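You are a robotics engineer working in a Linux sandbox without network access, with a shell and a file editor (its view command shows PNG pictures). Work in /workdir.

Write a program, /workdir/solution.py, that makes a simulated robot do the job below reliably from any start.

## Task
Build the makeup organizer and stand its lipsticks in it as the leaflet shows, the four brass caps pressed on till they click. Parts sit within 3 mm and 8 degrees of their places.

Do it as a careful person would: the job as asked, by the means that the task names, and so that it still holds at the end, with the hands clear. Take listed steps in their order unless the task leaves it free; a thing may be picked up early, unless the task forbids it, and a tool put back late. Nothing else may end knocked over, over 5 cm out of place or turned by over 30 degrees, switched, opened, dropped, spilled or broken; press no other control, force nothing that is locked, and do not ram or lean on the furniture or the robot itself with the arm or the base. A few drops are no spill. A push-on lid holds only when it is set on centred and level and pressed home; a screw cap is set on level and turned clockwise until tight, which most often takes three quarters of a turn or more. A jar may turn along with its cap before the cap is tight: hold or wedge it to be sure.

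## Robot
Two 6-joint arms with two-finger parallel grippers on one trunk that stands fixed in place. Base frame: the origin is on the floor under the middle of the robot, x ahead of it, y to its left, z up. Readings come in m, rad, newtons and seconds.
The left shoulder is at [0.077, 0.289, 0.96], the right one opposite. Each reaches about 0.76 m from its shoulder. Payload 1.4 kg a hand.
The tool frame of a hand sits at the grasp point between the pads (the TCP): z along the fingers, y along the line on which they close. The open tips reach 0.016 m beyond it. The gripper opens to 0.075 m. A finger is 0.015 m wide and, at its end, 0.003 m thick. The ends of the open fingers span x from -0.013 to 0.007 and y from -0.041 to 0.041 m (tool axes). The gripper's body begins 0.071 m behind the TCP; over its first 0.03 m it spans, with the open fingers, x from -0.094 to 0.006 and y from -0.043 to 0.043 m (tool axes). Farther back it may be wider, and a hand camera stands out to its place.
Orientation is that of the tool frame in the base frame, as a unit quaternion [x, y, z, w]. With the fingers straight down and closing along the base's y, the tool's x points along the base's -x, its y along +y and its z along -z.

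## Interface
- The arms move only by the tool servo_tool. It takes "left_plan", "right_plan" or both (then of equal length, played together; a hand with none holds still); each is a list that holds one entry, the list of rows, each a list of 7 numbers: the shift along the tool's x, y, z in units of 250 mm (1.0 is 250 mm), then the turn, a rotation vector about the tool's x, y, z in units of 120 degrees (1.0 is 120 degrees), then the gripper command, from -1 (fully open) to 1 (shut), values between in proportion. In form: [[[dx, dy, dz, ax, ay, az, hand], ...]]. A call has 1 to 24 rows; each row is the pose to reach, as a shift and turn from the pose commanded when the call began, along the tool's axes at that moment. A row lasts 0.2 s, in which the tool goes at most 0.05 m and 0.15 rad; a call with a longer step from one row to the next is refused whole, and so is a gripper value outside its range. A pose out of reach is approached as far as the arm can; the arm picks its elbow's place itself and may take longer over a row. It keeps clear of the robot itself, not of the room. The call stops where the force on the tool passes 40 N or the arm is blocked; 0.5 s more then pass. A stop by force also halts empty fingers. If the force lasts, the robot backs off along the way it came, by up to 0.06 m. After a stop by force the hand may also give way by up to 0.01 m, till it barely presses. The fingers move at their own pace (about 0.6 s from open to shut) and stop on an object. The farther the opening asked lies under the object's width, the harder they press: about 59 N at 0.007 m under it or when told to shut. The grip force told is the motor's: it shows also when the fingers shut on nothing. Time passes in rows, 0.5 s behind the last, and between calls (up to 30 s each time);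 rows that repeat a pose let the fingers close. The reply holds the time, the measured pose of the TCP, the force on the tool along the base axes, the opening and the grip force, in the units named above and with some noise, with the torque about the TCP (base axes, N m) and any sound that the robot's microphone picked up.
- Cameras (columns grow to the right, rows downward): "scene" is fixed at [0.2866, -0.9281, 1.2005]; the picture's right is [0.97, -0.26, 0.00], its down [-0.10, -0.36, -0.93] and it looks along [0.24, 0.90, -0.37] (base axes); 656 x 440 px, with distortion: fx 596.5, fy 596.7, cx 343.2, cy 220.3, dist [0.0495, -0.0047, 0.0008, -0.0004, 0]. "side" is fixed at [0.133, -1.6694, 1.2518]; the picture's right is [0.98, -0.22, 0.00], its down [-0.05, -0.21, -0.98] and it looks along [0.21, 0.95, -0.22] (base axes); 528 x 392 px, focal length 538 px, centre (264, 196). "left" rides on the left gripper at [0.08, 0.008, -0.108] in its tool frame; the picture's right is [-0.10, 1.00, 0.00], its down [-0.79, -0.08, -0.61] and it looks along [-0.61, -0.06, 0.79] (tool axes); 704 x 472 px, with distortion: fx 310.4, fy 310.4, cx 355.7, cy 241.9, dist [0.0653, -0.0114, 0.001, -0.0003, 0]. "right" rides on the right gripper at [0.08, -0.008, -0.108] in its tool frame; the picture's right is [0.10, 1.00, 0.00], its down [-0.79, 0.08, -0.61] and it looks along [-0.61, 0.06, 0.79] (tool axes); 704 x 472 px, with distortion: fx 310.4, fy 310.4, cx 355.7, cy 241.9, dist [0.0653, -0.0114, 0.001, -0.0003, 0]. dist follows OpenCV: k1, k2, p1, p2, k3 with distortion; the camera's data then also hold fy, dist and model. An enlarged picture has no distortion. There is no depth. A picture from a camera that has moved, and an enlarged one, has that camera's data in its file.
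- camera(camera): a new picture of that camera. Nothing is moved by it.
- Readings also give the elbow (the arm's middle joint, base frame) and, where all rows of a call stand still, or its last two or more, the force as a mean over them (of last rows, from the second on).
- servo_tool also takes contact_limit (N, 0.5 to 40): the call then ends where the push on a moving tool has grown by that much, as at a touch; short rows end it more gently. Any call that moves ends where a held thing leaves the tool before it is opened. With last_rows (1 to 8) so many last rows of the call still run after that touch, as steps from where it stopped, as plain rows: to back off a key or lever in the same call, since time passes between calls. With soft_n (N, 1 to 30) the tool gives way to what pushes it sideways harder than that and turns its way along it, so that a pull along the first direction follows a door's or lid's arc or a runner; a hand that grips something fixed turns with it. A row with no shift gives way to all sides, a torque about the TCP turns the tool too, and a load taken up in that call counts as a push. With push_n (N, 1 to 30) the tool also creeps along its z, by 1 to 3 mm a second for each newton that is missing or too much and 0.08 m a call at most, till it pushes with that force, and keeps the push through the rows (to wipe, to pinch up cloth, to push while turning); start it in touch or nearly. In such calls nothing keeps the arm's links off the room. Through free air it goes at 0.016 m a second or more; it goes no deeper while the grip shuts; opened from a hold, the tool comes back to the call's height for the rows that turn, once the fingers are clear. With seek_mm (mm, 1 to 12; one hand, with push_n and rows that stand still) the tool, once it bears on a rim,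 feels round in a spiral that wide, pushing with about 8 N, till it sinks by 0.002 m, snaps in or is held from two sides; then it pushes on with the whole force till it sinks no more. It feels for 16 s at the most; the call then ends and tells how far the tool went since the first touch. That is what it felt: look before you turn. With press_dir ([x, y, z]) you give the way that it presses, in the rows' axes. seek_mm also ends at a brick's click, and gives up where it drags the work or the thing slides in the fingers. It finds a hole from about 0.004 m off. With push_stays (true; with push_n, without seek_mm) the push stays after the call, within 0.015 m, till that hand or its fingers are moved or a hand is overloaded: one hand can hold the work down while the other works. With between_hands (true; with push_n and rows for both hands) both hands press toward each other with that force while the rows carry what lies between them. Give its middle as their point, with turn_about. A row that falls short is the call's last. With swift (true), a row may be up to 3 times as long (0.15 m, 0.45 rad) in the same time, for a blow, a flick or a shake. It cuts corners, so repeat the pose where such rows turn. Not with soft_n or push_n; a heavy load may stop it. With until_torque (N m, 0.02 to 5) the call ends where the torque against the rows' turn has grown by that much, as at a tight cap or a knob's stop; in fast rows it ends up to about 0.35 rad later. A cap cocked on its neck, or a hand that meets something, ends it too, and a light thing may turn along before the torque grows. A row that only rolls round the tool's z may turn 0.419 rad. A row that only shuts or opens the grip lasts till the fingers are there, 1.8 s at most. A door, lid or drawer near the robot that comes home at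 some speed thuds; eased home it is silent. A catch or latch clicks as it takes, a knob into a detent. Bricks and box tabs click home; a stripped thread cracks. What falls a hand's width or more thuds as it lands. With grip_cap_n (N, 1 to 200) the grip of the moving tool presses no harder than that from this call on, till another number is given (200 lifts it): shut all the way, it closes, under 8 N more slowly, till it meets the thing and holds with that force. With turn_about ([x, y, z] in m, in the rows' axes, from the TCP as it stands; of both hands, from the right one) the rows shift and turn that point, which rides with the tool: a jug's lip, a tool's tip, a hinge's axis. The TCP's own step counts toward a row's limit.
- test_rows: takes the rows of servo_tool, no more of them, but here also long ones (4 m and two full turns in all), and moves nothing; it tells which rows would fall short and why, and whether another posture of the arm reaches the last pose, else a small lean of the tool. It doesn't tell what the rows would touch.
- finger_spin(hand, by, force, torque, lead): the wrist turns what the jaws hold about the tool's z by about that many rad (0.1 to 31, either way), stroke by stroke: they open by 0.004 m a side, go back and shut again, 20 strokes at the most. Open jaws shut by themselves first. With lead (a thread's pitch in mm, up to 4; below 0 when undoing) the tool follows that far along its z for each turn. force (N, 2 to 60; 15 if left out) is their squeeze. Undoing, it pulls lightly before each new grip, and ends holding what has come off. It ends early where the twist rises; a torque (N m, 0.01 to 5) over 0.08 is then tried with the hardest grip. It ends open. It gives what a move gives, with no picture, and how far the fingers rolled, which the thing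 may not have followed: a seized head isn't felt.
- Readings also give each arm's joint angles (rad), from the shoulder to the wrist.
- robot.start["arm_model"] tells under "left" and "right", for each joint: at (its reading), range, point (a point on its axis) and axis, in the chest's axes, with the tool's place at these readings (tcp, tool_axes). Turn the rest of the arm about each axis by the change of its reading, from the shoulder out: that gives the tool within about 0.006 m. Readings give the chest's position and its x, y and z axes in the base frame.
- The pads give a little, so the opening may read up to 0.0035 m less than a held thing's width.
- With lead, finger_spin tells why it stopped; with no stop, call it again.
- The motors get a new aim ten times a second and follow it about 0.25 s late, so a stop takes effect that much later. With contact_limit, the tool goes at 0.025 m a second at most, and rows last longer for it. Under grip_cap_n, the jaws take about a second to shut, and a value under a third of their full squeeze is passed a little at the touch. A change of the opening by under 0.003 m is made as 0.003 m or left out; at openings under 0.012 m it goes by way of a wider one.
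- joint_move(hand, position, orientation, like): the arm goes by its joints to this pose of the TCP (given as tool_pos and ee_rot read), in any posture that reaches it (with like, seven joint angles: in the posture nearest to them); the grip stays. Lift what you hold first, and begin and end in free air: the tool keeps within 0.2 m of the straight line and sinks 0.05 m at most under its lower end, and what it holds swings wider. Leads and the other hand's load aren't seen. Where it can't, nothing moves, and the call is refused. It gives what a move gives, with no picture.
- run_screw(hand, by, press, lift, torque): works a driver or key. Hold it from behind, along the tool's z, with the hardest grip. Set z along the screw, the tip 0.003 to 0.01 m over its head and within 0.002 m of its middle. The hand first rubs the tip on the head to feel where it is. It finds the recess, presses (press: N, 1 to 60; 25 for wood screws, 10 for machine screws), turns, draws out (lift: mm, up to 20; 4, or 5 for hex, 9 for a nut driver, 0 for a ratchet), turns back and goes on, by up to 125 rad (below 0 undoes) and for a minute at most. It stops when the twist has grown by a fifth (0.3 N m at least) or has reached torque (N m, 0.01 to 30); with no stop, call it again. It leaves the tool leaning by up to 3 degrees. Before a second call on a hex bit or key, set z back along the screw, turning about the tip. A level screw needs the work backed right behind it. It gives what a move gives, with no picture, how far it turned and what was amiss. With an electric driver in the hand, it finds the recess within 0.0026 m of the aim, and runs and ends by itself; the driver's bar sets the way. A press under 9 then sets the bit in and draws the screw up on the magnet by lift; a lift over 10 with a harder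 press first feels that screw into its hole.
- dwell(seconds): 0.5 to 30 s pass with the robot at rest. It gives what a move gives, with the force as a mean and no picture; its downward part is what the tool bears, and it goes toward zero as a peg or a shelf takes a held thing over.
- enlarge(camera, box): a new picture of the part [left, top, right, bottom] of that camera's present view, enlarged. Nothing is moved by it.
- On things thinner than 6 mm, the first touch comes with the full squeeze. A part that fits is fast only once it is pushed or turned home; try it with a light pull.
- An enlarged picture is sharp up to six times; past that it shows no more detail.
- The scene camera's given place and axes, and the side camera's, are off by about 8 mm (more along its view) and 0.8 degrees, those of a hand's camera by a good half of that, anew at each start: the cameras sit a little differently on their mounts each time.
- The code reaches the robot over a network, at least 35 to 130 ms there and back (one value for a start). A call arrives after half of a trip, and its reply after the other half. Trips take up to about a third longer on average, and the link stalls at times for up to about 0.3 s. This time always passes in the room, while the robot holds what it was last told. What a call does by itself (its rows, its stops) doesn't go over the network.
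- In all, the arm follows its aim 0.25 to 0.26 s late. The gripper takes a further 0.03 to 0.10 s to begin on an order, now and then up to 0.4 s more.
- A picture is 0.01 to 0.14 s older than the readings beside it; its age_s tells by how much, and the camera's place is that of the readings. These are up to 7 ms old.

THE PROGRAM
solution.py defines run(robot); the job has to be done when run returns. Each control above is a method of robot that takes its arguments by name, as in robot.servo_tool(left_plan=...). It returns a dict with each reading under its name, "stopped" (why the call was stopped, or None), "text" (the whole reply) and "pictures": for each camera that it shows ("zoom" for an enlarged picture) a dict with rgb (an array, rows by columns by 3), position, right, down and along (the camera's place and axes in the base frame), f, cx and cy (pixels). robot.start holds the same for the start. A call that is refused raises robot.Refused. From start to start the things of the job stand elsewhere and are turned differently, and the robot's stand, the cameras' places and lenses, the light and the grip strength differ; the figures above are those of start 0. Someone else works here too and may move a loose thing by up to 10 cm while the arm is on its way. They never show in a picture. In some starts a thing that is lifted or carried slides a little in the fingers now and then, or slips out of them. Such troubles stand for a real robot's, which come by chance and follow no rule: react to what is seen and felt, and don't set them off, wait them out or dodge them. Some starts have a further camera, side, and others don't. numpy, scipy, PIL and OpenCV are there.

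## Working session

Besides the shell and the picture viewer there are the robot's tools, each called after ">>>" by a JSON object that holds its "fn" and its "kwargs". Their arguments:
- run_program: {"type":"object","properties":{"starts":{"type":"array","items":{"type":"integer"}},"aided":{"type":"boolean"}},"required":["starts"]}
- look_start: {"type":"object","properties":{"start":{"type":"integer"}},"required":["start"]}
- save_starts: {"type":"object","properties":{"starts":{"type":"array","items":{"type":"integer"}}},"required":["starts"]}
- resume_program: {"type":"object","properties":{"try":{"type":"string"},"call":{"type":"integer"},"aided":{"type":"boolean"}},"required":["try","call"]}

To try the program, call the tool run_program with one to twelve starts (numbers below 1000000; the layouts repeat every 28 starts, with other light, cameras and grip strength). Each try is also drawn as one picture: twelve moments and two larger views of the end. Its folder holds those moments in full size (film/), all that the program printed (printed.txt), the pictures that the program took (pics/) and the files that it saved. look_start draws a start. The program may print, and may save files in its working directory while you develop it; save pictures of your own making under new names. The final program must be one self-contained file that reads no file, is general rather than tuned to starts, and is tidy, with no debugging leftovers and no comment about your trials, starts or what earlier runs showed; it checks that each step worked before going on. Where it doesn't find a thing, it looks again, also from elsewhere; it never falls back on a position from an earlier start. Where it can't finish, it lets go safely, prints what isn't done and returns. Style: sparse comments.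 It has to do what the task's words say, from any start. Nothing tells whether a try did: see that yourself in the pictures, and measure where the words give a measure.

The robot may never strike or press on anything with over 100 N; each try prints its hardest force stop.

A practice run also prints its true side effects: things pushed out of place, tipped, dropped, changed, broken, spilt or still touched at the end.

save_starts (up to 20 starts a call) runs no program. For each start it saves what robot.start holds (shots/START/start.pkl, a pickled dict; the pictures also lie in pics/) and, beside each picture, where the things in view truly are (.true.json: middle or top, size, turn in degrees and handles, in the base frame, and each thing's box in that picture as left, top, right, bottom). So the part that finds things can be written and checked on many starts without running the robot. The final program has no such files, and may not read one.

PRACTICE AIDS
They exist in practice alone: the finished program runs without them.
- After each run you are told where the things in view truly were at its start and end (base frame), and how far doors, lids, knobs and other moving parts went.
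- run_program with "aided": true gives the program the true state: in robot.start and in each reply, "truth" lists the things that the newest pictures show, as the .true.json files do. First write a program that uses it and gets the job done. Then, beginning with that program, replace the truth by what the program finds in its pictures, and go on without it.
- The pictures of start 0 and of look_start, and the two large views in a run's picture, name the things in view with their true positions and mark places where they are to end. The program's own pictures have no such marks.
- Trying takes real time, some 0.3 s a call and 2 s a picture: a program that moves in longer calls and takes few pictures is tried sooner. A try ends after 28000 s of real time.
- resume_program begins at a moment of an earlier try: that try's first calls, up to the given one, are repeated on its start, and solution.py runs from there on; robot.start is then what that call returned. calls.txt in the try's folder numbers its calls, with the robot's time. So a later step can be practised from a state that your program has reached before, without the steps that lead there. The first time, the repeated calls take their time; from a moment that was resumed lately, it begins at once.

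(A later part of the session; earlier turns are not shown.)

```bash
cd /workdir; head -330 dev/src/f_plan.py
```

```text
# ---------------------------------------------------------------- grasps, routes and places to set things down

PAD = np.array([-1, 0, 8]) * MM
TILTS = (-40, -28, -15, 0, 10, 20, 28, 35, 42, 47, 51, 54, 57, 61, 65, 70, 75)
LYING_HOLDS = [(53, -55), (53, -70), (30, -90), (8, -110), (8, -130), (30, 90), (8, 110), (8, 125), (8, 138), (4, 148), (4, 155)]
SKEWS = np.array([(a * side, lean) for a in range(0, 57, 8) for side in (1, -1) for lean in (0, 9.5, -9.5)][3:]) * DEG
SITES = np.reshape(np.meshgrid(np.arange(.4, .57, .02), np.arange(-.18, .25, .02), np.arange(0, 360, 10) * DEG), (3, -1)).T
HAULS = np.array([[spin(min(k / 3, 1) * angle * DEG) @ mm(0, max(k / 3 - 1, 0) * shift, 0)
                   for angle in range(-48, 49, 12) for shift in range(-150, 151, 25)] for k in range(7)])
AWAY = turn(EX * -9 * DEG)
RUNWAY = Shape('table', [(-100, 100, -205, -65, 0, 100)], pitch=50.)
WORKSPACE = np.vstack([RUNWAY.hull, BASE.hull * [1.2, 1.4, 1]])
BULGES = np.array([(-44, 0, -166), (80, 0, -115)]) * MM
ROOM = 15 * MM
RACK_MIDDLE, RACK_GYRATION = mm(20, 0, 0), 50 * MM


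def distances(moving, things, cap):
    """Least distance, up to cap, of each thing from the moving shapes at each of their poses."""
    centres, radii = np.array([apply(T, A.centre) for A, T in moving]), np.array([[A.radius] for A, _ in moving])
    D = np.full((len(things), centres.shape[1]), cap)
    for row, (_, B, TB) in zip(D, things):
        back = inv(TB)
        for (A, TA), near in zip(moving, B.outside(apply(back, centres)) < radii + cap):
            near = np.flatnonzero(near)
            if len(near):
                T, margin = back @ TA[near], (A is PALM) * (-.6 if B is TABLETOP else 3) * MM
                for P, Q, T in ((A, B, T), (B, A, inv(T))):
                    X = (T[:, :3].reshape(-1, 4) @ np.c_[P.cloud, np.ones(len(P.cloud))].T).reshape(len(T), 3, -1)
                    rough = np.maximum(abs(X - Q.centre[:, None]) - (Q.high - Q.centre)[:, None], 0)
                    rough = np.einsum('ijk,ijk->ik', rough, rough)
                    i, j = np.nonzero(rough < cap ** 2)
                    np.minimum.at(row, near[i], np.maximum(Q.distance(X[i, :, j]), np.sqrt(rough[i, j])) - margin)
    return D


class Grips:
    """Tool poses on a part: a row for each way to hold it, a column for each turn under which the part looks the same.

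    A pinch gives x, y, the height of the fingertips, the bearing of the tool's tilt, the width and a cost.
    """

    def __init__(self, shape, turns, squeeze, weight, pinches):
        def tool(x, y, z, yaw, tilt):
            z = z + 8 * (abs(np.cos(tilt * DEG)) + abs(np.sin(tilt * DEG)))
            return tool_pose(np.stack(np.broadcast_arrays(x, y, z), -1) * MM, yaw, tilt) @ pose(-PAD)

        # The last tilt of each pinch is the one at which the hand just clears the table.
        steep = np.arange(45, 90.)
        dip = -apply(tool(0, 0, 0, 0, steep), PALM.hull)[..., 2].min(1) / MM
        rows = [(*p, tilt) for p in pinches for tilt in (*TILTS, np.interp(p[2] - 1, dip, steep))]
        rows += [(0, 0, z, 0, pinches[0][4], 0, tilt) for z, tilt in LYING_HOLDS if shape in LYING]
        x, y, z, yaw, width, cost, tilt = np.transpose(rows)
        T, width = tool(x, y, z, yaw, tilt), width * MM
        free = distances(hand(T, width + 8 * MM), [(None, shape, I4)], 3 * MM)[0] > 1.5 * MM
        self.T, self.width = spin(np.arange(turns) * 2 * np.pi / turns) @ T[free, None], width[free]
        self.cost = (cost + np.minimum((tilt - 12) / 42, 1.8) ** 2)[free]
        self.opening, self.release = np.minimum(self.width + 17 * MM, OPEN), np.maximum(self.width + 8 * MM, 12.5 * MM)
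        self.squeeze, self.weight, self.rise = squeeze, weight, (shape.high[2] - apply(T, PAD)[free, 2]).clip(0, .02) + .03


def both_ways(x, y, z, yaw, width, cost):
    return [(x, y, z, yaw + half, width, cost) for half in (0, 180)]


def pokes():
    """Tool poses in which the shut fingers touch a low block along y at the origin."""
    yaw, tilt, roll = np.reshape(np.meshgrid(np.arange(0, 360, 15), (15, 30, 42, 49, 53, 57), np.arange(-90, 91, 45) * DEG), (3, -1))
    T = tool_pose(np.zeros(3), yaw, tilt) @ spin(roll)
    T = T[(T[:, 1, 2] > -.45) | (abs(roll) < 1)]
    tips = apply(T, np.array(list(itertools.product((7, -9), (3, -3), (16, 12, 8, 4, 0)))) * MM)
    T[:, 2, 3] = 6 * MM - tips[..., 2].min(1)
    T[:, :2, 3] = -tips[np.arange(len(T)), np.where(tips[..., 2] + T[:, 2:3, 3] < 15 * MM, tips[..., 1], -1).argmax(1), :2]
    return T


GRIPS = {
    BASE: Grips(BASE, 1, 200, 0, [p for x in (0, -40, 40, -75, 75) for p in both_ways(x, 60.25, 19, 0, 6.5, abs(x) / 60)]),
    WALL: Grips(WALL, 2, 200, .35, [(0, y, 36, 90, 8, abs(y) / 80) for y in (0, -20, 20, -36)]),
    DECK: Grips(DECK, 1, 200, 2.3, [p for pinch in (
        (.55, -14, 12, 90, 6.9, 0), (-24, 15.45, 12, 0, 4.1, .2), (-24, -43.45, 12, 0, 4.1, .8), (-60, 15.45, 12, 0, 4.1, 2),
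        (-84.55, -14, 12, 90, 6.9, 2.5), (0, 46, 10.5, 0, 16.2, 1), (55, 46, 10.5, 0, 16.2, 2.5), (-55, 46, 10.5, 0, 16.2, 2.5),
        (-70, 15.45, 14, 0, 4.1, 3))
        for p in both_ways(*pinch)]),
    CAP: Grips(CAP, 24, 200, .1, [(0, 0, 3, 0, 14, 0), (-2, 0, 5.7, 0, 14, 3)]),
    DRAWER: Grips(DRAWER, 1, 200, .7, [p for s in (1, -1) for p in both_ways(43.6 * s, -26, 28, 90, 2.8, .2)
                                      + both_ways(24 * s, -45.1, 28, 0, 2.8, .2) + both_ways(43.6 * s, 8, 28, 90, 2.8, .3)]
                  + both_ways(0, 60.3, 28, 0, 2.8, .3)),
    LONG: Grips(LONG, 2, 200, .1, [(x, 0, 23, 0, 3, abs(x) / 80) for x in (0, -28, 28)]),
    SHORT: Grips(SHORT, 2, 200, .05, [(0, y, 24, 90, 3, 0) for y in (-15, 15)]),
    CUP: Grips(CUP, 24, 18, .6, [(0, 0, 53, 0, 50, 0), (-4, 0, 59, 0, 50, 3)]),
    MIRROR: Grips(MIRROR, 1, 200, 1.2, [p for x in (0, -25, 25, -48, 48) for p in both_ways(x, 0, 90, 0, 5, abs(x) / 60)]),
}
GRIPS.update({shape: Grips(shape, 24, 25, .25, [(0, 0, 58, 0, 20, 0), (-5, 0, 60, 0, 20, 4), (-6, 0, 63, 0, 20, 7)]) for shape in LIPSTICKS})
KNOB_PUSH = Grips(DRAWER, 1, 30, 0, [(0, -78, 7, 90 + a, 0, abs(np.sin(a * DEG))) for a in range(0, 360, 30)])
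KNOB_PUSH.T[:, 0, 1, 3] += distances(hand(KNOB_PUSH.T[:, 0], 0 * KNOB_PUSH.width), [(None, DRAWER, I4)], .02)[0]
KNOB_PUSH.release = KNOB_PUSH.width
POKES = pokes()


class Seat:
    """Where a part is to end, and its play there. It goes in against the z of the axes: it may catch from the mouth on,
    and is let go short of the end. The way lists its offsets as it comes, in its own frame. All in mm and degrees."""

    def __init__(self, parent, T, mouth=0, play=(30, 30, .2, .2, .2, 30), short=0, clear=0, axes=I4, way=None):
        self.parent, self.T, self.mouth, self.play, self.short = parent, T, mouth * MM, play, short * MM
        self.axes = axes if parent else pose(R=T[:3, :3].T)
        way = pose(np.array(way or np.outer([max(mouth, clear) + 16, short], self.axes[:3, 2])) * MM)
        self.way = np.concatenate([between(a, b, [0, .5]) for a, b in zip(way, way[1:])] + [way[-1:]])

    def pose(self):
        return (self.parent.pose() if self.parent else I4) @ self.T

    def poses(self):
        return pose(self.way[:, :3, 3] @ self.pose()[:3, :3].T) @ self.pose()


class Move:
    """A planned move. T is the tool in the part's frame as the fingers begin to close, G once they hold it."""

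    def __init__(self, arm, body, row, T, G, opening, seat=None, in_way=()):
        self.arm, self.body, self.row, self.T, self.G, self.opening = arm, body, row, T, G, opening
        self.seat, self.in_way, self.grips, self.G_put = seat, in_way, GRIPS[body.shape], G
        self.origin, self.returns = None, 0

    def holding(self):
        width = self.grips.width[self.row]
        return max(width - 4.5 * MM, .6 * MM) < self.arm.gap < width + 3 * MM

    def ground(self):
        """The patches of the table over which the hand and the part come low."""
        way = self.seat.poses()
        patches = [np.vstack([apply(T, shape.hull) for shape, T in hand(tool, OPEN)])
                   for tool in (self.body.pose() @ self.T, *way[[0, -1]] @ self.G_put)]
        patches = [P[P[:, 2] < TABLE + .11] for P in patches + [apply(way, self.body.shape.hull).reshape(-1, 3)]]
        return [P for P in patches if len(P)]


class Planner(Scene):
    def __init__(self, robot):
        super().__init__(robot)
        base, deck = self.base, self.deck
        self.steps = [self.walls, [deck], self.caps, self.drawers, [self.long], self.shorts, [self.cup, self.mirror], self.lipsticks]
        self.seats = dict(zip(sum(self.steps, []), [
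            *(Seat(base, mm(x, 0, 8), 6, (.5, .5, 1.5, 1.5, 4, .5), clear=24) for x in GROOVES),
            Seat(base, mm(0, 0, 64), 16, (.5, .5, .4, .3, .3, .3)),
            *(Seat(base, mm(x, y, 72), 8, (.3, .3, .3, .5, .5, 30)) for x, y in RODS),
            *(Seat(base, mm(x, -2.9, 15.2), 124.5, (1, .5, 10, 1, 1.5, .5), 58.5, axes=turn(EX * 90 * DEG),
                   way=[(0, -142.5, 14), (0, -130.5, 0), (0, -58.5, 0)]) for x in (50, -50)),
            Seat(deck, mm(-42, -14, 8), 22, (.3, .3, .3, 1, .3, .3)),
            *(Seat(deck, mm(-42 + x, -14, 8), 34, (.3, .3, .3, .5, 1, 5)) for x in (14.4, -14.4)),
            Seat(deck, mm(58, -12, 8), 9.6, (.5, .5, .3, .5, .5, 30)), Seat(deck, mm(0, 46, 8), 16, (.5, .3, .3, 1.5, .3, .3)),
            *(Seat(deck, mm(-42 + x, -28.4, 8), 34, (4, 4, .2, .15, .15, 30), way=[(0, -28, 56), (0, 0, 46), (0, 0, 0)])
              for x in (-28.9, 0, 28.9))]))
        self.reserved, self.waiting, self.future, self.jobs, self.workloads = {}, [], [], [], np.full(len(SITES) + 1, np.nan)
        self.rack_home, self.sited, self.failed, self.ignored, self.done = None, False, [], [], set()

    def obstacles(self, arm=None, skip=()):
        things = [(b, b.shape, b.pose()) for b in self.bodies if b.known and b not in (*skip, *self.ignored)]
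        for other in self.arms if arm else ():
            if other is not arm:
                things += [(other, shape, T) for shape, T in other.solids(other.q, other.gap)]
        things += [(None, SHOULDER, pose(other.shoulder)) for other in self.arms]
        return things + self.future + [(None, PEDESTAL, I4), ('table', TABLETOP, I4)]

    def movable(self, body):
        """Whether a thing in the way can be set aside."""
        free = body in self.lipsticks + [self.cup] and not self.done.issuperset(self.shorts)
        small = body in self.caps + self.drawers + self.lipsticks + [self.cup]
        return small and (free or body.parent is None) and body not in self.waiting

    def effort(self, arm, T, exact=False):
        """Joint angles for the tool poses, and a cost that grows toward the arm's limits."""
        pieces = np.array_split(T.reshape(-1, 4, 4), T.size // 200000 + 1)
        q, room = (np.concatenate(x) for x in zip(*(arm.solve(piece, 2 * exact) for piece in pieces)))
        q, room = q.reshape(*T.shape[:-2], 6), room.reshape(T.shape[:-2])
        room = np.minimum(room, 6 * (PEDESTAL.outside(apply(T, BULGES)).min(-1) - .055))
        return q, np.where(room > -.048 * (q[..., 2] < STRETCHED), .1 / (room.clip(0) + .04) - 150 * room.clip(None, 0), np.inf)

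    def holds(self, body):
        """Tool poses on the body before and after closing, openings and costs, by grasp and variant.

        The plates in the mirror's rack face the robot, where a wrist can't line up with them. The fingers close askew
        on these, which turns the rack and leans the plate in its slot.
        """
        grips = GRIPS[body.shape]
        if body.parent is not self.racks[1]:
            return grips.T, grips.T, np.outer(grips.opening, np.ones(grips.T.shape[1])), grips.cost[:, None] / 2
        G, (angle, lean) = np.repeat(grips.T, len(SKEWS), 1), np.tile(SKEWS, (grips.T.shape[1], 1)).T
        upright, pinch = inv(body.pose()) @ level(body.pose()), pose(apply(G, PAD) * EX)
        T = upright @ pinch @ spin(angle) @ inv(pinch) @ turn(np.outer(lean, EX)) @ G
        opening = grips.opening[:, None] + .03 * abs(np.tan(angle)) + 2 * abs(apply(T, PAD)[..., 1])
        cost = grips.cost[:, None] / 2 + abs(angle) + 2 * abs(lean)
        return T, G, np.minimum(opening, OPEN), np.where(opening < OPEN + 6 * MM, cost, np.inf)

    def conflicts(self, D, things, near):
        """Cost of each column of distances, and the things that are in the way."""
        hit = D < np.array([[1.2 * MM if t[0] in near else 12 * MM if t[0] in (self.leaflet, None) else 5 * MM] for t in things])
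        price = np.array([[2.5 if self.movable(t[0]) else np.inf] for t in things])
        tight = np.array([[t[0] in self.lipsticks + self.walls] for t in things]) * (1 - D / (5 * MM)).clip(0) * 2
        return np.where(hit, price, .5 * (1 - D / ROOM) ** 3 + tight).sum(0), [[t[0] for t, h in zip(things, c) if h] for c in hit.T]

    def unseen(self, point, eyes, body):
        """From which of the eyes something other than the body hides the point."""
        things = [(b, b.shape, b.pose(), 0) for b in self.bodies if b.known and b is not body]
        things += [(None, *solid, 0) for arm in self.arms if arm.held for solid in hand(arm.tool.pose(), arm.gap)]
        return hidden(point, eyes, things, np.reshape([arm.balls(arm.q) for arm in self.arms if arm.held], (-1, 3)))

    def assess(self, arm, body, seat=None, grips=None):
        """For each grasp, the cost of taking the body where it is, or of bringing it to the seat, and what is in the way."""
        grips = grips or GRIPS[body.shape]
        if seat:
            way, T, gaps, cost = seat.poses(), grips.T, np.outer(grips.release, np.ones(grips.T.shape[1])), grips.cost[:, None] / 2
        else:
            way, (T, G, gaps, cost) = lifted(body.pose(), [.03, .015, 0]), self.holds(body)
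        cost = cost + np.array([[self.failed.count((arm, body, row))] for row in range(len(T))])
        T = way[:, None, None] @ T
        q, effort = self.effort(arm, np.concatenate([T, [lifted(T[-1], grips.rise[:, None])]]), True)
        cost = cost + effort.max(0)
        things = self.obstacles(None, self.family(body) if seat else [body])
        near = self.family(self.base) + self.family(body.parent or body) * (not seat) + ['table']
        order, found, in_way = np.argsort(cost), np.full_like(cost, np.inf), {}
        for batch in np.split(order[:, :40], [2, 6, 16], 1):
            i, j = np.nonzero(np.take_along_axis(cost, batch, 1) < found.min(1, keepdims=True) - .4)
            j = batch[i, j]
            if not len(i):
                break
            D = distances(arm.solids(q[:, i, j].reshape(-1, 6), np.tile(gaps[i, j], len(q))), things, ROOM)
            D = D.reshape(len(things), len(q), -1).min(1)
            if seat:
                mouth = apply(seat.pose() @ seat.axes, EZ * (seat.mouth + 3 * MM))
                cost[i, j] += 2.5 * self.unseen(mouth, (T[-1, i, j] @ arm.mount)[:, :3, 3] + mouth - way[-1, :3, 3], body)
                part = distances([(body.shape, way)], things, ROOM).min(1, keepdims=True)
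                D = np.minimum(D, np.where([[t[0] in near] for t in things], ROOM, part))
            elif body.shape.radius < .065:
                top = apply(body.pose(), body.shape.centre * [1, 1, 1.5])
                cost[i, j] += 1.5 * self.unseen(top, (T[1, i, j] @ arm.mount)[:, :3, 3], body)
            if not seat and body.parent is self.racks[1]:
                swing, rack = level(T[-1, i, j] @ inv(G[i, j])) @ inv(level(way[-1])), self.family(body.parent)
                swept = distances([(b.shape, swing @ b.pose()) for b in rack if b.known], things, ROOM) + 3 * MM
                closed = distances(hand(inv(swing) @ T[-1, i, j], grips.width[i]), things, ROOM)
                D = np.minimum(D, np.where([[t[0] in rack] for t in things], closed, np.where([[t[0] == 'table'] for t in things], ROOM, swept)))
            extra, hits = self.conflicts(D, things, near)
            found[i, j] = cost[i, j] + extra
            in_way.update(zip(zip(i, j), hits))
        return found, in_way

    def free_ground(self, body, patches=(), lanes=()):
        """Distance of each cell of the table from its edge and the patches, and from that and the movable things too."""
        taken = np.array([~self.table_mask()] * 2, np.uint8)
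        outlines = [(self.movable(b), apply(b.pose(), b.shape.hull)) for b in self.bodies if b.known and b not in self.family(body)]
        for soft, P in outlines + [(False, P) for P in patches] + [(True, P) for P in lanes]:
            for layer in taken[int(soft):]:
                cv2.fillConvexPoly(layer, cv2.convexHull(cells(P)), 1)
        return [(cv2.distanceTransform(1 - layer, cv2.DIST_L2, 5) - 1) * CELL for layer in taken]

    def elbow_room(self, maps, shape, T):
        """The least value of each map under the shape at each pose."""
        ground = np.linspace(shape.low, shape.high, int(shape.radius / .012) + 2)
        least = np.full((len(maps), *T.shape[:-2]), np.inf)
        for x in ground[:, 0]:
            u = cells(apply(T, np.array([(x, y, shape.centre[2]) for y in ground[:, 1]])))
            least = np.minimum(least, [chart[u[..., 1], u[..., 0]].min(-1) for chart in maps])
        return least

    def parks(self, body):
        """Poses at which the body could be set down, and their costs."""
        rests = spin(np.arange(0, 360, 30) * DEG)
        if GRIPS[body.shape].T.shape[1] > 2:
            rests = np.concatenate([[I4], rests @ LYING[body.shape]]) if body.pose()[2, 2] < .5 else rests[:1]
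        x, y, kind = np.reshape(np.meshgrid(np.arange(.3, .69, .025), np.arange(-.65, .7, .025), range(len(rests))), (3, -1))
        T = pose(np.c_[x, y, np.full(len(x), TABLE)]) @ rests[kind.astype(int)]
        patches = sum((own for b, own in self.reserved.items() if b is not body), [apply(self.base.pose(), WORKSPACE)])
        patches += [apply(b.pose(), b.shape.hull * [1.3, 20, 1]) for b in [self.mirror] if b.parent is self.racks[1]]
        lanes = []
        for b in self.bodies:
            if b.known and b is not body and b in self.seats and b.parent is None:
                p = b.pose()[:3, 3]
                out = (p - self.arms[int(p[1] < 0)].shoulder) * [1, 1, 0]
                lanes.append(np.array([p, p - unit(out) * np.clip(np.linalg.norm(out) - .42, 0, .2)]))
        hard, soft = self.elbow_room(self.free_ground(body, patches, lanes), body.shape, T)
        cost = np.where(hard > .012, 2.5 * (soft < .012) + (1 - np.minimum(soft / .07, 1)) ** 2 * 1.5, np.inf)
        cost += np.linalg.norm(T[:, :3, 3] - body.pose()[:3, 3], axis=1) + RANDOM.uniform(0, .1, len(T))
        order = np.argsort(cost)[:np.isfinite(cost).sum()]
        order = order[np.sort(np.unique(np.c_[x // .05, y // .05, kind][order], axis=0, return_index=True)[1])][:900]
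        return T[order], cost[order]

    def plan(self, body, aside=False):
        """The next move of the body toward its seat, by way of the table if need be; or one that sets it aside."""
        grips, seat = GRIPS[body.shape], self.seats[body]
        take = [self.assess(arm, body) for arm in self.arms]
        put = [self.assess(arm, body, seat) for arm in self.arms]
        if body is self.long and body.parent is self.mirror.parent is self.racks[1]:
            outlook = np.tile(self.mirror_outlook(), 2)
            take = [(cost + outlook, in_way) for cost, in_way in take]
        first, last = (np.array([cost.min(1) for cost, _ in table]) for table in (take, put))
        best = np.inf if aside else (first + last).min()
        if best > 4.5 and body.shape not in PLATES:
            places, price = self.parks(body)
            hands = hand(np.array([I4, LYING.get(body.shape, I4)])[:, None, None] @ grips.T, grips.opening[:, None])
            lowest = np.min([apply(T, shape.hull)[..., 2].min(-1) for shape, T in hands], 0)
            hold = np.where(lowest > -.3 * MM, grips.cost[:, None] / 2, np.inf)[1 * (places[:, 2, 2] < .5)]
            C = np.stack([(self.effort(arm, places[:, None, None] @ grips.T)[1] + hold).min(2) for arm in self.arms], 1)
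            exact, onward = {}, np.minimum(last, 4) if aside else last
            for _ in range(12 * bool(len(places))):
                ahead, left = onward, np.full(len(places), np.inf)
                for _ in range(3):
                    left = np.minimum(left, (C + ahead).min((1, 2)) + price + 2)
                    ahead = (C + left[:, None, None]).min(0)
                totals = (C + first).min((1, 2)) + left
                k = totals.argmin()
                if totals[k] >= best or k in exact:
                    break
                park = Seat(None, places[k], clear=14)
                self.future = self.built_before(body) * self.sited
                exact[k] = park, [self.assess(arm, body, park) for arm in self.arms]
                self.future = []
                refined = np.array([cost.min(1) for cost, _ in exact[k][1]])
                alike = (abs(places - places[k]).max((1, 2)) < .03) & [m not in exact for m in range(len(places))]
                C[alike], C[k] = np.maximum(C[alike], np.minimum(refined, C[alike] + 1)), refined
            for k in exact:
                if (C[k] + first).min() + left[k] < best:
                    (seat, put), best, last = exact[k], (C[k] + first).min() + left[k], C[k]
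        if not np.isfinite(best):
            raise Trouble(f'no way to move the {body.name}')
        a, row = np.unravel_index((first + last).argmin(), first.shape)
        i, j = take[a][0][row].argmin(), put[a][0][row].argmin()
        move = Move(self.arms[a], body, row, *(x[row, i] for x in self.holds(body)[:3]), seat, take[a][1][row, i] + put[a][1][row, j])
```

```bash
cd /workdir; tail -n +331 dev/src/f_plan.py; cat dev/ck.py; cat dev/entry_res.py
```

```text
        move.G_put = grips.T[row, j]
        log('plan', body.name, self.arms[a].name, 'row', row, 'tilt %.0f' % (np.arccos(-grips.T[row, 0, 2, 2]) / DEG), 'skew %.0f %.0f' % tuple(twist(move.T @ inv(move.G))[[5, 3]] / DEG), 'cost %.1f %.1f %.1f' % (first[a, row], last[a, row], best), 'seat' if seat.parent else 'park %s %.0f' % (seat.T[:2, 3], heading(seat.T) / DEG), [b.name for b in move.in_way])
        return move

    def mirror_outlook(self):
        """For each skew with which the long divider may be taken, a guess at the cost of then fitting the mirror."""
        mirror, pivot, angles = self.mirror, level(self.long.pose()), np.unique(SKEWS[:, 0])
        T, _, _, cost = self.holds(mirror)
        T = (pivot @ spin(angles) @ inv(pivot) @ mirror.pose())[:, None, None] @ T
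        costs = [(self.effort(arm, T)[1] + cost).min(2) + self.assess(arm, mirror, self.seats[mirror])[0].min(1) for arm in self.arms]
        return np.interp(SKEWS[:, 0], angles, np.min(costs, (0, 2)).clip(0, 10))

    def in_base(self, body):
        seat = self.seats[body]
        return seat.T if seat.parent is self.base else self.seats[self.deck].T @ seat.T

    def built_before(self, body):
        """The bulky parts that will stand in their seats when it is the body's turn."""
        parts = [self.deck] * (body is not self.deck) + [self.cup, self.mirror] * (body.shape in LIPSTICKS)
        return [(self.base, b.shape, self.base.pose() @ self.in_base(b)) for b in parts]

    def list_jobs(self, urgent):
        """For each seat and arm: the tool's ways to the seat in the base's frame, what it costs to get the part so,
        the tool's poses in getting it, and the cost of a way round by a regrasp or another move of the base."""
        built, away = [], self.family(self.base)
        for step in self.steps:
            left, away = [b for b in step if b not in self.done], away + step
            built += [b for b in step if b not in left]
            takes = {b: self.takes(b, away) for b in left if b.known and b not in self.family(self.base)}
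            jobs = [(b, GRIPS[b.shape], self.in_base(b) @ self.seats[b].way[[0, -1]]) for b in left]
            jobs += [(b, KNOB_PUSH, self.in_base(b) @ pose([[0, -.07, 0], [0, 0, 0]])) for b in step if b.shape is DRAWER]
            for body, grips, way in jobs:
                T = way[:, None, None] @ grips.T[:, ::1 + grips.T.shape[1] // 12]
                gaps = np.broadcast_to(grips.release[:, None], T.shape[:3]).ravel()
                parts = [(None, BASE, I4)] + [(b, b.shape, self.in_base(b)) for b in built if b is not body and b.shape is not CAP]
                free = distances(hand(T.reshape(-1, 4, 4), gaps), parts, 3 * MM).min(0).reshape(T.shape[:3]).min(0) > 1.5 * MM
                detour = 50 if body in urgent else 20 if body.parent is self.racks[0] else 9 if body.parent else 5 if body is self.deck else 2.5
                for k, arm in enumerate(self.arms):
                    cost, tools = np.zeros(len(free)), np.zeros((0, 4, 4))
                    if body in takes and grips is not KNOB_PUSH:
                        cost = np.min([takes[b][k].min(1) for b in takes if b.shape is body.shape], 0)
                        tools = self.best_holds(body, takes[body][k:k + 1]) if detour > 5 else tools
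                    i, j = np.nonzero(free)
                    pick = np.argsort(cost[i] + RANDOM.uniform(0, 6, len(i)))[:200]
                    pick = np.r_[pick[:40], thin(len(i), 40)]
                    yield arm, T[:, i[pick], j[pick]], cost[i[pick]], grips.cost[i[pick]] / 2, tools, detour
            built += left

    def workload(self, B):
        """For each pose of the base, the cost of bringing the parts to their seats."""
        costs, organizer = [], [(None, BASE, I4), (None, DECK, self.seats[self.deck].T)]
        for arm, T, take, hold, tools, detour in self.jobs:
            take = take + 50 * self.barred(tools, organizer, B)[:, None] if len(tools) else take
            put = self.effort(arm, B[:, None, None] @ T)[1].max(1) * 2 + hold
            costs.append((put + np.minimum(take, detour)).min(1, initial=25 + detour))
        return np.minimum(costs[::2], costs[1::2]).sum(0) + 50 * (.455 - B[:, 0, 3]).clip(0)

    def plan_site(self, bother, urgent):
        """A better place for the base and the move that drags it there by one of its parts, if there is one."""
        if urgent or not self.jobs:
            self.jobs, self.workloads[:] = list(self.list_jobs(urgent)), np.nan
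        base, now = self.base, level(self.base.pose())
        shift = np.r_[[[0, 0, 0]], SITES - [*now[:2, 3], heading(now)]]
        shift[:, 2] = wrap(shift[:, 2])
        sites = np.flatnonzero((abs(shift[:, 2]) < 100 * DEG) & ((length(shift * [1, 1, .13]) > .018) | ~shift.any(1)))
        shift = shift[sites] * np.linspace(0, 1, 7)[:, None, None]
        paths = pose(shift * [1, 1, 0]) @ now @ spin(shift[..., 2])
        room = self.elbow_room(self.free_ground(base)[:1], BASE, paths)[0]
        free = (room.min(0) >= min(room[0, 0], 3 * MM)) & (room[-1] > 4 * MM) | (sites == 0)
        paths, shift, sites = paths[:, free], shift[-1, free], sites[free]
        cost = (1 - np.minimum(room[-1, free] / .05, 1)) ** 2 * 2 + (sites > 0) * bother + abs(shift) @ [4, 4, 1]
        swept = {}
        for body in self.bodies:
            if body.known and body not in self.family(base) + [self.deck]:
                P = apply(body.pose(), body.shape.hull if self.movable(body) else body.shape.cloud)
                in_runway = RUNWAY.outside(apply(inv(paths[-1]), P)).min(1) < (.04 if body is self.leaflet else 6 * MM)
                in_runway &= not self.done.issuperset(self.drawers)
                gaps = BASE.outside(apply(inv(paths), P[thin(len(P), 40)])).min(2)
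                met = self.movable(body) & (sites > 0) & ((gaps.min(0) < min(.012, gaps[0, 0] - MM)) | (gaps[-1] < .025))
                free = self.movable(body) and (gaps[0, 0] > .05 or self.ease(body) < np.inf)
                swept[body] = met & free
                cost += (in_runway | met) * (1.2 if free else 25)
        for body in [b for b in self.bodies if b.known and self.movable(b) and b.pose()[0, 3] > .55 and self.ease(b) > 15]:
            tools = self.best_holds(body, self.takes(body, self.family(base) + self.family(self.racks[1]) + self.walls))
            if len(tools):
                cost += 100 * self.barred(tools, [(None, BASE, I4)], paths[-1]) + 15 * self.barred(tools, [(None, DECK, mm(0, 0, 64))], paths[-1])
        self.workloads[0] = np.nan
        new = np.isnan(self.workloads[sites]) & ((cost < cost.min() + 25) | (sites == 0))
        self.workloads[sites[new]] = self.workload(paths[-1, new])
        cost += np.nan_to_num(self.workloads[sites], nan=np.inf)
        best, choice, order = cost[0], None, np.argsort(cost)[:150]
        for part in [b for b in self.family(base) if b.shape in (BASE, WALL, DECK) and b.known]:
            T, G, opening, _ = self.holds(part)
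            for arm in self.arms:
                first, in_way = self.assess(arm, part)
                tools = (paths[2::2, order] @ inv(now) @ part.pose())[:, :, None, None] @ T
                totals = cost[order, None, None] + (self.effort(arm, tools)[1].max(0) + first) / 2
                for flat in np.argsort(totals.ravel())[:30]:
                    k, i, j = np.unravel_index(flat, totals.shape)
                    if totals[k, i, j] >= best:
                        break
                    path, things = paths[:, order[k]], self.obstacles(None, self.family(base))
                    q, effort = self.effort(arm, path @ inv(now) @ part.pose() @ T[i, j], True)
                    D = distances(arm.solids(q, opening[i, j]), things, ROOM).min(1, keepdims=True)
                    extra, hit = self.conflicts(D, things, ['table'])
                    if totals[k, i, j] + extra[0] / 2 < best and np.isfinite(effort).all():
                        best = totals[k, i, j] + extra[0] / 2
                        choice = Move(arm, part, i, T[i, j], G[i, j], opening[i, j], Seat(None, path[-1] @ inv(now) @ part.pose()),
                                      [b for b in swept if swept[b][order[k]]] + in_way[i, j] + hit[0]), path
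        log('site: stay %.1f best %.1f ideal %.1f' % (cost[0], best, cost[order[0]]), *([choice[0].arm.name, choice[0].body.name, choice[1][-1, :2, 3], round(heading(choice[1][-1]) / DEG), [b.name for b in choice[0].in_way]] if choice else []))
        return choice

    def ease(self, body):
        """The least cost of taking the body; for a plate, with a grasp that also brings it to its seat."""
        costs = [self.assess(arm, body)[0].min(1) for arm in self.arms]
        if body.shape in PLATES:
            costs = [cost + self.assess(arm, body, self.seats[body])[0].min(1) if cost.min() < np.inf else cost
                     for arm, cost in zip(self.arms, costs)]
        return np.min(costs)

    def takes(self, body, ignored):
        """The costs of the arms' grasps of the body, were the ignored things not there."""
        self.ignored = ignored
        costs = np.array([self.assess(arm, body)[0] for arm in self.arms])
        self.ignored = []
        return costs

    def best_holds(self, body, costs):
        """The tool's poses in the few grasps that cost least."""
        _, i, j = np.unravel_index(np.argsort(costs.ravel())[:min((costs < 20).sum(), 4)], costs.shape)
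        return body.pose() @ self.holds(body)[0][i, j]

    def barred(self, tools, parts, places):
        """Whether the parts, standing at each of the places, are in the way of all the tool poses."""
        T = (inv(places)[:, None] @ tools).reshape(-1, 4, 4)
        return (distances(hand(T, .035), parts, 8 * MM).min(0).reshape(len(places), -1) < 6 * MM).all(1)

    def prospects(self, wanted, places):
        """A quick guess at the cost of taking the wanted thing, with the mirror's rack at each of the places."""
        rack = self.racks[1]
        family = [b for b in self.family(rack) if b.known]
        parts = [(b, b.shape, inv(rack.pose()) @ b.pose()) for b in family if b is not wanted]
        if wanted not in family:
            tools = self.best_holds(wanted, self.takes(wanted, family))
            return np.where(self.barred(tools, parts, places) if len(tools) else np.ones(len(places)), np.inf, 2)
        T, G, opening, cost = self.holds(wanted)
        i, j = np.nonzero(abs(heading(T @ inv(G))) < 4 * DEG)
        T = inv(rack.pose()) @ wanted.pose() @ T[i, j]
        free = distances(hand(T, opening[i, j]), parts + [(None, TABLETOP, inv(rack.pose()))], 3 * MM).min(0) > 1.2 * MM
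        i, j, tools = i[free], j[free], places[:, None] @ T[free]
        cost = cost[i, j] + np.min([self.effort(arm, tools)[1] + self.assess(arm, wanted, self.seats[wanted])[0].min(1)[i] for arm in self.arms], 0)
        best = np.arange(len(places))[:, None], np.argsort(cost)[:, :5]
        things = [t for t in self.obstacles(None, family)[:-1] if not self.movable(t[0])]
        clear = distances(hand(tools[best].reshape(-1, 4, 4), .02), things, 8 * MM).min(0) > 5 * MM
        return np.where(clear.reshape(len(places), -1), cost[best], np.inf).min(1, initial=np.inf)

    def plan_rack(self, wanted):
        """The move that drags the mirror's rack by the mirror to where the wanted thing is easier to take, if any.

        The rack is turned and then pushed square to the mirror, since that would slide along its slot. The mirror is
        left leaning away from the long divider.
        """
        rack, mirror, saved = self.racks[1], self.mirror, self.belief.save()
        family, (T, G, opening, _) = [b for b in self.family(rack) if b.known], self.holds(mirror)
        things, now, options = self.obstacles(None, family), rack.pose(), []
        ground = self.free_ground(rack, [apply(self.base.pose(), RUNWAY.hull)] * (self.drawers[0] not in self.done))[:1]
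        for arm in self.arms:
            first, in_way = self.assess(arm, mirror)
            for i, j in zip(*np.unravel_index(np.argsort(first.ravel())[:min(np.isfinite(first).sum(), 60)], first.shape)):
                held = level(mirror.pose() @ T[i, j] @ inv(G[i, j]))
                paths = held @ HAULS @ inv(level(mirror.pose())) @ now
                tools = np.concatenate([held @ HAULS @ inv(held) @ mirror.pose() @ T[i, j], held @ HAULS[-1:] @ AWAY @ G[i, j]])
                change = twist(inv(now) @ paths[-1])
                cost = (first[i, j] + self.effort(arm, tools[[2, 4, 7]])[1].max(0)) / 2 + abs(change) @ [8, 8, 0, 0, 0, .5]
                cost[self.elbow_room(ground, MIRROR_RACK, paths[-1])[0] < 0] += 3
                keys = np.rint(change / [.015, .015, 1, 1, 1, 8 * DEG]) @ [1, 1e2, 0, 0, 0, 1e4]
                options += [(cost[k], keys[k], arm, i, j, paths[:, k], tools[:, k], in_way[i, j]) for k in np.flatnonzero(cost < np.inf)]
        places = {option[1]: option[5][-1] for option in options}
        best, choice, needs = min(self.ease(wanted) - 1, 40), None, {}
        mirror.put(rack, level(mirror.local) @ AWAY, 0)
        guesses = dict(zip(places, self.prospects(wanted, np.array(list(places.values()))))) if places else {}
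        self.belief.restore(saved)
        for cost, key, arm, i, j, path, tools, in_way in sorted(options, key=lambda option: option[0] + guesses[option[1]])[:1500]:
            if cost + guesses[key] >= best or len(needs) > 8:
                break
            if cost + needs.get(key, 0) >= best:
                continue
            q, effort = self.effort(arm, tools, True)
            swept = distances([(b.shape, path @ inv(now) @ b.pose()) for b in family], things, ROOM).min(1, keepdims=True) + 2 * MM
            swept[-1] = ROOM
            D = np.minimum(swept, distances(arm.solids(q, 0 * q[:, 0]), things, ROOM).min(1, keepdims=True))
            extra, hit = self.conflicts(D, things, ['table'])
            cost += extra[0]
            if cost + guesses[key] < best and effort.max() < np.inf and wanted not in in_way + hit[0]:
                if key not in needs:
                    rack.put(None, path[-1], 0)
                    mirror.put(rack, level(mirror.local) @ AWAY, 0)
                    needs[key] = self.ease(wanted)
                    self.belief.restore(saved)
                if cost + needs[key] < best:
                    goal = Seat(None, path[-1] @ inv(now) @ mirror.pose())
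                    best, choice = cost + needs[key], (Move(arm, mirror, i, T[i, j], G[i, j], opening[i, j], goal, in_way + hit[0]), path)
        log('rack for', wanted.name, 'now %.1f best %.1f tried %d of %d/%d' % (self.ease(wanted), best, len(needs), np.isfinite(list(guesses.values())).sum(), len(places)), *([choice[0].arm.name, twist(inv(now) @ choice[1][-1])[[0, 1, 5]] / [MM, MM, DEG], 'skew %.0f' % (heading(inv(now) @ choice[1][0]) / DEG), [b.name for b in choice[0].in_way]] if choice else []))
        return choice

    def astray(self, T):
        """How far the mirror's rack at T is shifted and turned from where it first stood; 1 is the most allowed."""
        change = inv(self.rack_home @ RACK_MIDDLE) @ T @ RACK_MIDDLE
        return np.linalg.norm([length(change[:2, 3]) / .05, heading(change) / (30 * DEG)], 5)

    def plan_nudge(self):
        """A push that takes the mirror's empty rack toward where it first stood: arm, tool poses and likely outcome."""
        now, things, options = self.racks[1].pose(), self.obstacles(None, [self.racks[1]]), []
        margins = np.array([[3 * MM if t[0] in ('table', *self.racks) else 12 * MM] for t in things])
        for side, spot, slant in itertools.product(range(4), (-29, 0, 29), (-25, 0, 25)):
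            touch = now @ RACK_MIDDLE @ spin(side * 90 * DEG) @ mm(spot, -40, 0)
            push = touch @ spin(slant * DEG)
            middle = (inv(push) @ now @ RACK_MIDDLE)[:3, 3]
            for stroke in (.014, .025, .036):
                share = stroke / (middle[0] ** 2 + RACK_GYRATION ** 2)
                after = push @ pose(middle + EY * share * RACK_GYRATION ** 2) @ spin(-share * middle[0]) @ pose(-middle) @ inv(push) @ now
                gain = self.astray(now) - self.astray(after)
                if gain > .05 and distances([(MIRROR_RACK, after[None])], things[:-1], ROOM).min() > 5 * MM:
                    way = pose([EZ * .04 - touch[:3, 1] * .01, -touch[:3, 1] * .01, 0 * EZ, push[:3, 1] * stroke]) @ touch
                    options.append((gain, way[:, None] @ POKES, after))
        for gain, tools, after in sorted(options, key=lambda option: -option[0]):
            for arm in self.arms[::1 if now[1, 3] > 0 else -1]:
                q, effort = self.effort(arm, tools, True)
                effort = effort.max(0) + 3 * (-POKES[:, 1, 2]).clip(0)
                rows = np.argsort(effort)[:min((effort < 8).sum(), 40)]
                if len(rows):
                    D = distances(arm.solids(q[:, rows].reshape(-1, 6), np.zeros(4 * len(rows))), things, ROOM)
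                    rows = rows[(D.reshape(len(things), 4, -1).min(1) > margins).all(0)]
                if len(rows):
                    return arm, tools[:, rows[0]], after

    def shut_in(self, site):
        """The loose things that can be taken now, but hardly once the organizer stands at the site."""
        found, saved = [], self.belief.save()
        for body in [b for b in self.bodies if b.known and self.movable(b)]:
            if body.pose()[0, 3] < site[0, 3] - .1 and BASE.outside(apply(inv(site), body.pose()[:3, 3])) > .07:
                continue
            self.base.put(None, site, 0)
            self.future = self.built_before(body)
            later = self.ease(body)
            self.future = []
            self.belief.restore(saved)
            if later > 12 and self.ease(body) < np.inf:
                found.append(body)
        return found

    def viewpoints(self, body, point, sides=(np.zeros(3),)):
        """Free arms and tool poses that show a point of the body from different sides, the given ones first."""
        T = tool_pose(point, *np.reshape(np.meshgrid(np.arange(0, 360, 20), (-15, 8, 22, 36, 50, 62)), (2, -1)))
        T = np.concatenate([T @ mm(0, 0, -back) for back in (125, 175)])
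        eyes, costs = (T @ self.arms[0].mount)[:, :3, 3], []
        for arm, other in zip(self.arms, self.arms[::-1]):
            (q, effort), things = self.effort(arm, T, True), self.obstacles(arm if other.held else None)
            clear = distances(arm.solids(q, OPEN), things, .06) > [[.05 if t[0] is other else .02] for t in things]
            costs.append(np.where(clear.all(0) & (not arm.held), effort, np.inf))
        costs = np.array(costs) + 4 * self.unseen(point, eyes, body) - 8 * (sides @ unit(eyes - point).T).max(0)
        while np.isfinite(costs.min()):
            a, k = np.unravel_index(costs.argmin(), costs.shape)
            yield self.arms[a], T[k]
            costs[:, unit(eyes - point) @ unit(eyes[k] - point) > np.cos(25 * DEG)] = np.inf

    def route(self, arm, goal):
        """Joint angles by which the arm gets to the goal, keeping as clear as the two ends allow."""
        things, gap = self.obstacles(arm, self.family(arm.held) if arm.held else ()), max(arm.gap, arm.opening)
        ends = np.array([arm.q, goal])
        tools = arm.chain(ends)[6]

        def clearance(q):
            return distances(arm.solids(q, gap, arm.held), things, 25 * MM)

        def raised(T, height, lean=0.):
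            out = unit((T[:3, 3] - arm.shoulder) * [1, 1, 0])
            T = pose(T[:3, 3] + EZ * height) @ turn(np.cross(out, EZ) * lean) @ pose(R=T[:3, :3])
            q = arm.solve(T, 1)[0]
            q += max(STRETCHED + .05 - q[2], 0) * ELBOW
            return q.clip(LOW + [0, .05, .3, .05, .3, .05], HIGH - [0, .05, .45, .05, .3, .05])

        def options():
            yield []
            for h in (.025, .05, .08, .12, .17):
                yield [raised(T, top + h - T[2, 3]) for T in tools]
            for h, lean in itertools.product((.1, .16, .22, .28), (0, .35)):
                yield [raised(tools[0], .05), *(raised(T, top + h - T[2, 3], lean) for T in tools), raised(tools[1], .05)]
            for _ in range(50):
                yield [raised(pose(RANDOM.normal(size=3) * size) @ T, h, RANDOM.normal() * size * 6) for T, size, h in
                       zip(tools[[0, 0, 1, 1]], (.015, .06, .06, .015), (.04, .16, .16, .04))]

        at_ends, top, best = clearance(ends), tools[:, 2, 3].max(), (-np.inf, None)
        for via in options():
            via = np.array([arm.q, *via, goal])
            travel = np.r_[0, np.cumsum(np.linalg.norm(np.diff(via, axis=0) * [.5, .4, .4, .25, .25, .12], axis=1))]
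            s = np.linspace(0, travel[-1], int(travel[-1] / .014) + 3)
            needed = np.minimum(np.minimum(at_ends[:, :1] + .08 * s, at_ends[:, 1:] + .08 * s[::-1]) - 1.5 * MM, 20 * MM)
            q = np.column_stack([np.interp(s, travel, x) for x in via.T])
            best = max(best, ((clearance(q) - needed).min(), via[1:]), key=lambda option: option[0])
            if best[0] >= 0:
                break
        if best[0] < -6 * MM:
            raise Trouble(f'no free route for the {arm.name} arm')
        return best[1]
# offline access to checkpoints
exec(open('/workdir/dev/sim.py').read().split("if __name__")[0])
import glob,os
exec(open('/workdir/dev/hook.py').read().split('_look = Scene.look')[0].replace('def log(','def _unused(').replace('globals()','ns'))
class Recorder: pass
def opened(path):
    S=restore(path,None)
    class R: start=pickle.load(open('/workdir/shots/0/start.pkl','rb')); Refused=KeyError
    F=Builder(R); S.robot=R
    for k,v in F.__dict__.items(): S.__dict__.setdefault(k,v)
    for a,b in zip(S.arms+S.bodies,F.arms+F.bodies):
        for k,v in b.__dict__.items(): a.__dict__.setdefault(k,v)
    return S,F
def surveyed(s):
    run=[r for r in glob.glob(f'/workdir/runs/02[123]_start{s}')][0]
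    S,F=opened(min(glob.glob(run+'/ck*.pkl'),key=lambda p:int(p.split('ck')[-1][:-4])))
    m=dict(zip(F.bodies,S.bodies)); S.seats={m[b]:x for b,x in F.seats.items()}
    for x in S.seats.values(): x.parent=m[x.parent]
    return S
def draw(S,name,extra=()):
    im=np.full((900,560,3),255,np.uint8); px=lambda P:np.c_[(P[:,0]-.1)*640,(.7-P[:,1])*640].astype(np.int32)
    m=S.table_mask(); [cv2.circle(im,tuple(map(int,u)),2,(235,225,215),-1) for u in px(GRID[m])]
    for b in S.bodies:
        if b.known:
            H=cv2.convexHull(px(apply(b.pose(),b.shape.hull))); cv2.polylines(im,[H],True,(0,0,200) if b.shape is CAP else (0,0,0),1)
            if b.parent is None: cv2.putText(im,b.name[:6],tuple(map(int,H[:,0].mean(0))),0,.4,(200,0,0))
    for P in extra: cv2.polylines(im,[cv2.convexHull(px(P))],True,(0,160,0),1)
    cv2.imwrite(name,im)
exec('def reseat'+open('/workdir/dev/hook.py').read().split('def reseat')[1].split('def which')[0])
def run(robot):
    cv2.setNumThreads(1); robot=Recorder(robot); S=which(robot,['033_start161/ck692.pkl']); S.sought=set(); S.move=None; loop(S,30,400)
```

```bash
cd /workdir; grep -n "LIPSTICKS\|^CAP\|^CUP\|^LYING\|^LOOSE\|_RACK" dev/src/b_shapes.py dev/src/c_vision.py; sed -n '/^COLOURS/,/^class Camera/p' dev/src/c_vision.py | head -40; grep -n "def like" -A14 dev/src/c_vision.py; cat dev/ed.py; grep -n "nudge" runs/035_start175/log.txt runs/033_start160/log.txt; ls runs/035_start175/*.pkl | sort -V | tail -8;  ls runs/033_start160/*.pkl | sort -V | tail -5
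```

```text
dev/src/b_shapes.py:216:CUP = Shape('green', lathes=[(I4, [(0, 0), (25, 0), (25, 75), (22, 75), (22, 4), (0, 4)], 'green')])
dev/src/b_shapes.py:217:CAP = Shape('gold', lathes=[(I4, [(3.2, 0), (7, 0), (7, 11), (4, 14), (0, 14)], 'gold')])
dev/src/b_shapes.py:218:WALL_RACK = Shape('wood', [(-20, 190, -35, 35, 0, 5)]
dev/src/b_shapes.py:220:MIRROR_RACK = Shape('wood', [(-20, 60, -40, 40, 0, 5)] + slotted(-20, 60, 40, 5, 14.3, [(0, 2.3), (40, 3.4)]))
dev/src/b_shapes.py:230:LIPSTICKS = [lipstick_shape(colour) for colour in ('red', 'purple', 'orange')]
dev/src/b_shapes.py:231:LYING = {shape: pose([0, shape.centre[2], shape.high[0]]) @ turn(EX * 90 * DEG) for shape in [CUP] + LIPSTICKS}
36:    def like(self, colour):
37-        if 'hue' not in self.maps:
38-            r, g, b = cv2.split(np.log((self.image + 8) / (self.camera.table_colour + 8)).astype(np.float32))
39-            self.maps['hue'] = r - g, b - g, (r + g + b) / 3
40-        if colour not in self.maps:
41-            (r, b, light), (r0, b0, sr, sb, low, high) = self.maps['hue'], COLOURS[colour]
42-            d = ((r - r0) / sr) ** 2 + ((b - b0) / sb) ** 2 + (np.maximum(np.maximum(low - light, light - high), 0) / .08) ** 2
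43-            self.maps[colour] = 1 / (1 + (d / 5) ** 3)
44-            if colour == 'paper':
45-                ink = (cv2.morphologyEx(light, cv2.MORPH_BLACKHAT, np.ones((9, 9))) > .09) * (cv2.blur(self.maps[colour], (15, 15)) > .3)
46-                disc = cv2.getStructuringElement(cv2.MORPH_ELLIPSE, (41, 41))
47-                self.maps[colour] = cv2.blur(cv2.morphologyEx(ink.astype(np.float32), cv2.MORPH_CLOSE, disc), (5, 5))
48-        return self.maps[colour]
49-
50-    def response(self, colour, blur):
def sub(f,a,b,n=1):
    p=[x for x in __import__('glob').glob('/workdir/dev/src/*.py') if x.split('/')[-1].startswith(f)][0]
    s=open(p).read(); assert a in s,(f,a); open(p,'w').write(s.replace(a,b) if n==0 else s.replace(a,b,n))
def cut(f,a,b,new):
    p=[x for x in __import__('glob').glob('/workdir/dev/src/*.py') if x.split('/')[-1].startswith(f)][0]
    s=open(p).read(); i=s.index(a); j=s.index(b,i+1) if b else len(s); open(p,'w').write(s[:i]+new+s[j:])
runs/035_start175/log.txt:1031:nudge right [-31.35 -17.3    7.47]
runs/035_start175/log.txt:1035:nudged [-30.75  -8.85   7.36] 2.240417717785592
runs/035_start175/log.txt:1045:nudge right [-25.97  -6.15  17.9 ]
runs/035_start175/log.txt:1049:nudged [-33.87   2.35   3.31] 2.436334228340477
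runs/035_start175/log.txt:1055:nudge right [-17.43   1.74  20.41]
runs/035_start175/log.txt:1059:nudged [-24.71   2.35  10.09] 2.3109175459121123
runs/035_start175/log.txt:1065:nudge right [3.58 4.51 7.94]
runs/035_start175/log.txt:1068:nudged [-0.01  8.56  5.68] 2.3162406007180016
runs/033_start160/log.txt:1082:nudge right [ 9.97 11.71 20.41]
runs/033_start160/log.txt:1085:nudged [-0.14 13.47 15.13] 1.9013141392971495
runs/033_start160/log.txt:1091:nudge right [ 19.94 -15.69  20.41]
runs/033_start160/log.txt:1094:nudged [21.06 -3.77 13.52] 1.4820946442907372
runs/033_start160/log.txt:1100:nudge right [-10.12  20.08   5.19]
runs/033_start160/log.txt:1103:nudged [-3.84 10.15  8.1 ] 1.2400417268022867
runs/033_start160/log.txt:1109:nudge right [ 7.46 -6.15  7.94]
runs/033_start160/log.txt:1112:nudged [ 8.92 -1.07  5.47] 1.2561620740542163
runs/035_start175/snap916.pkl
runs/035_start175/snap918.pkl
runs/035_start175/snap924.pkl
runs/035_start175/snap928.pkl
runs/035_start175/snap946.pkl
runs/035_start175/snap947.pkl
runs/035_start175/snap949.pkl
runs/035_start175/tape.pkl
runs/033_start160/snap893.pkl
runs/033_start160/snap949.pkl
runs/033_start160/snap952.pkl
runs/033_start160/snap956.pkl
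runs/033_start160/tape.pkl
```

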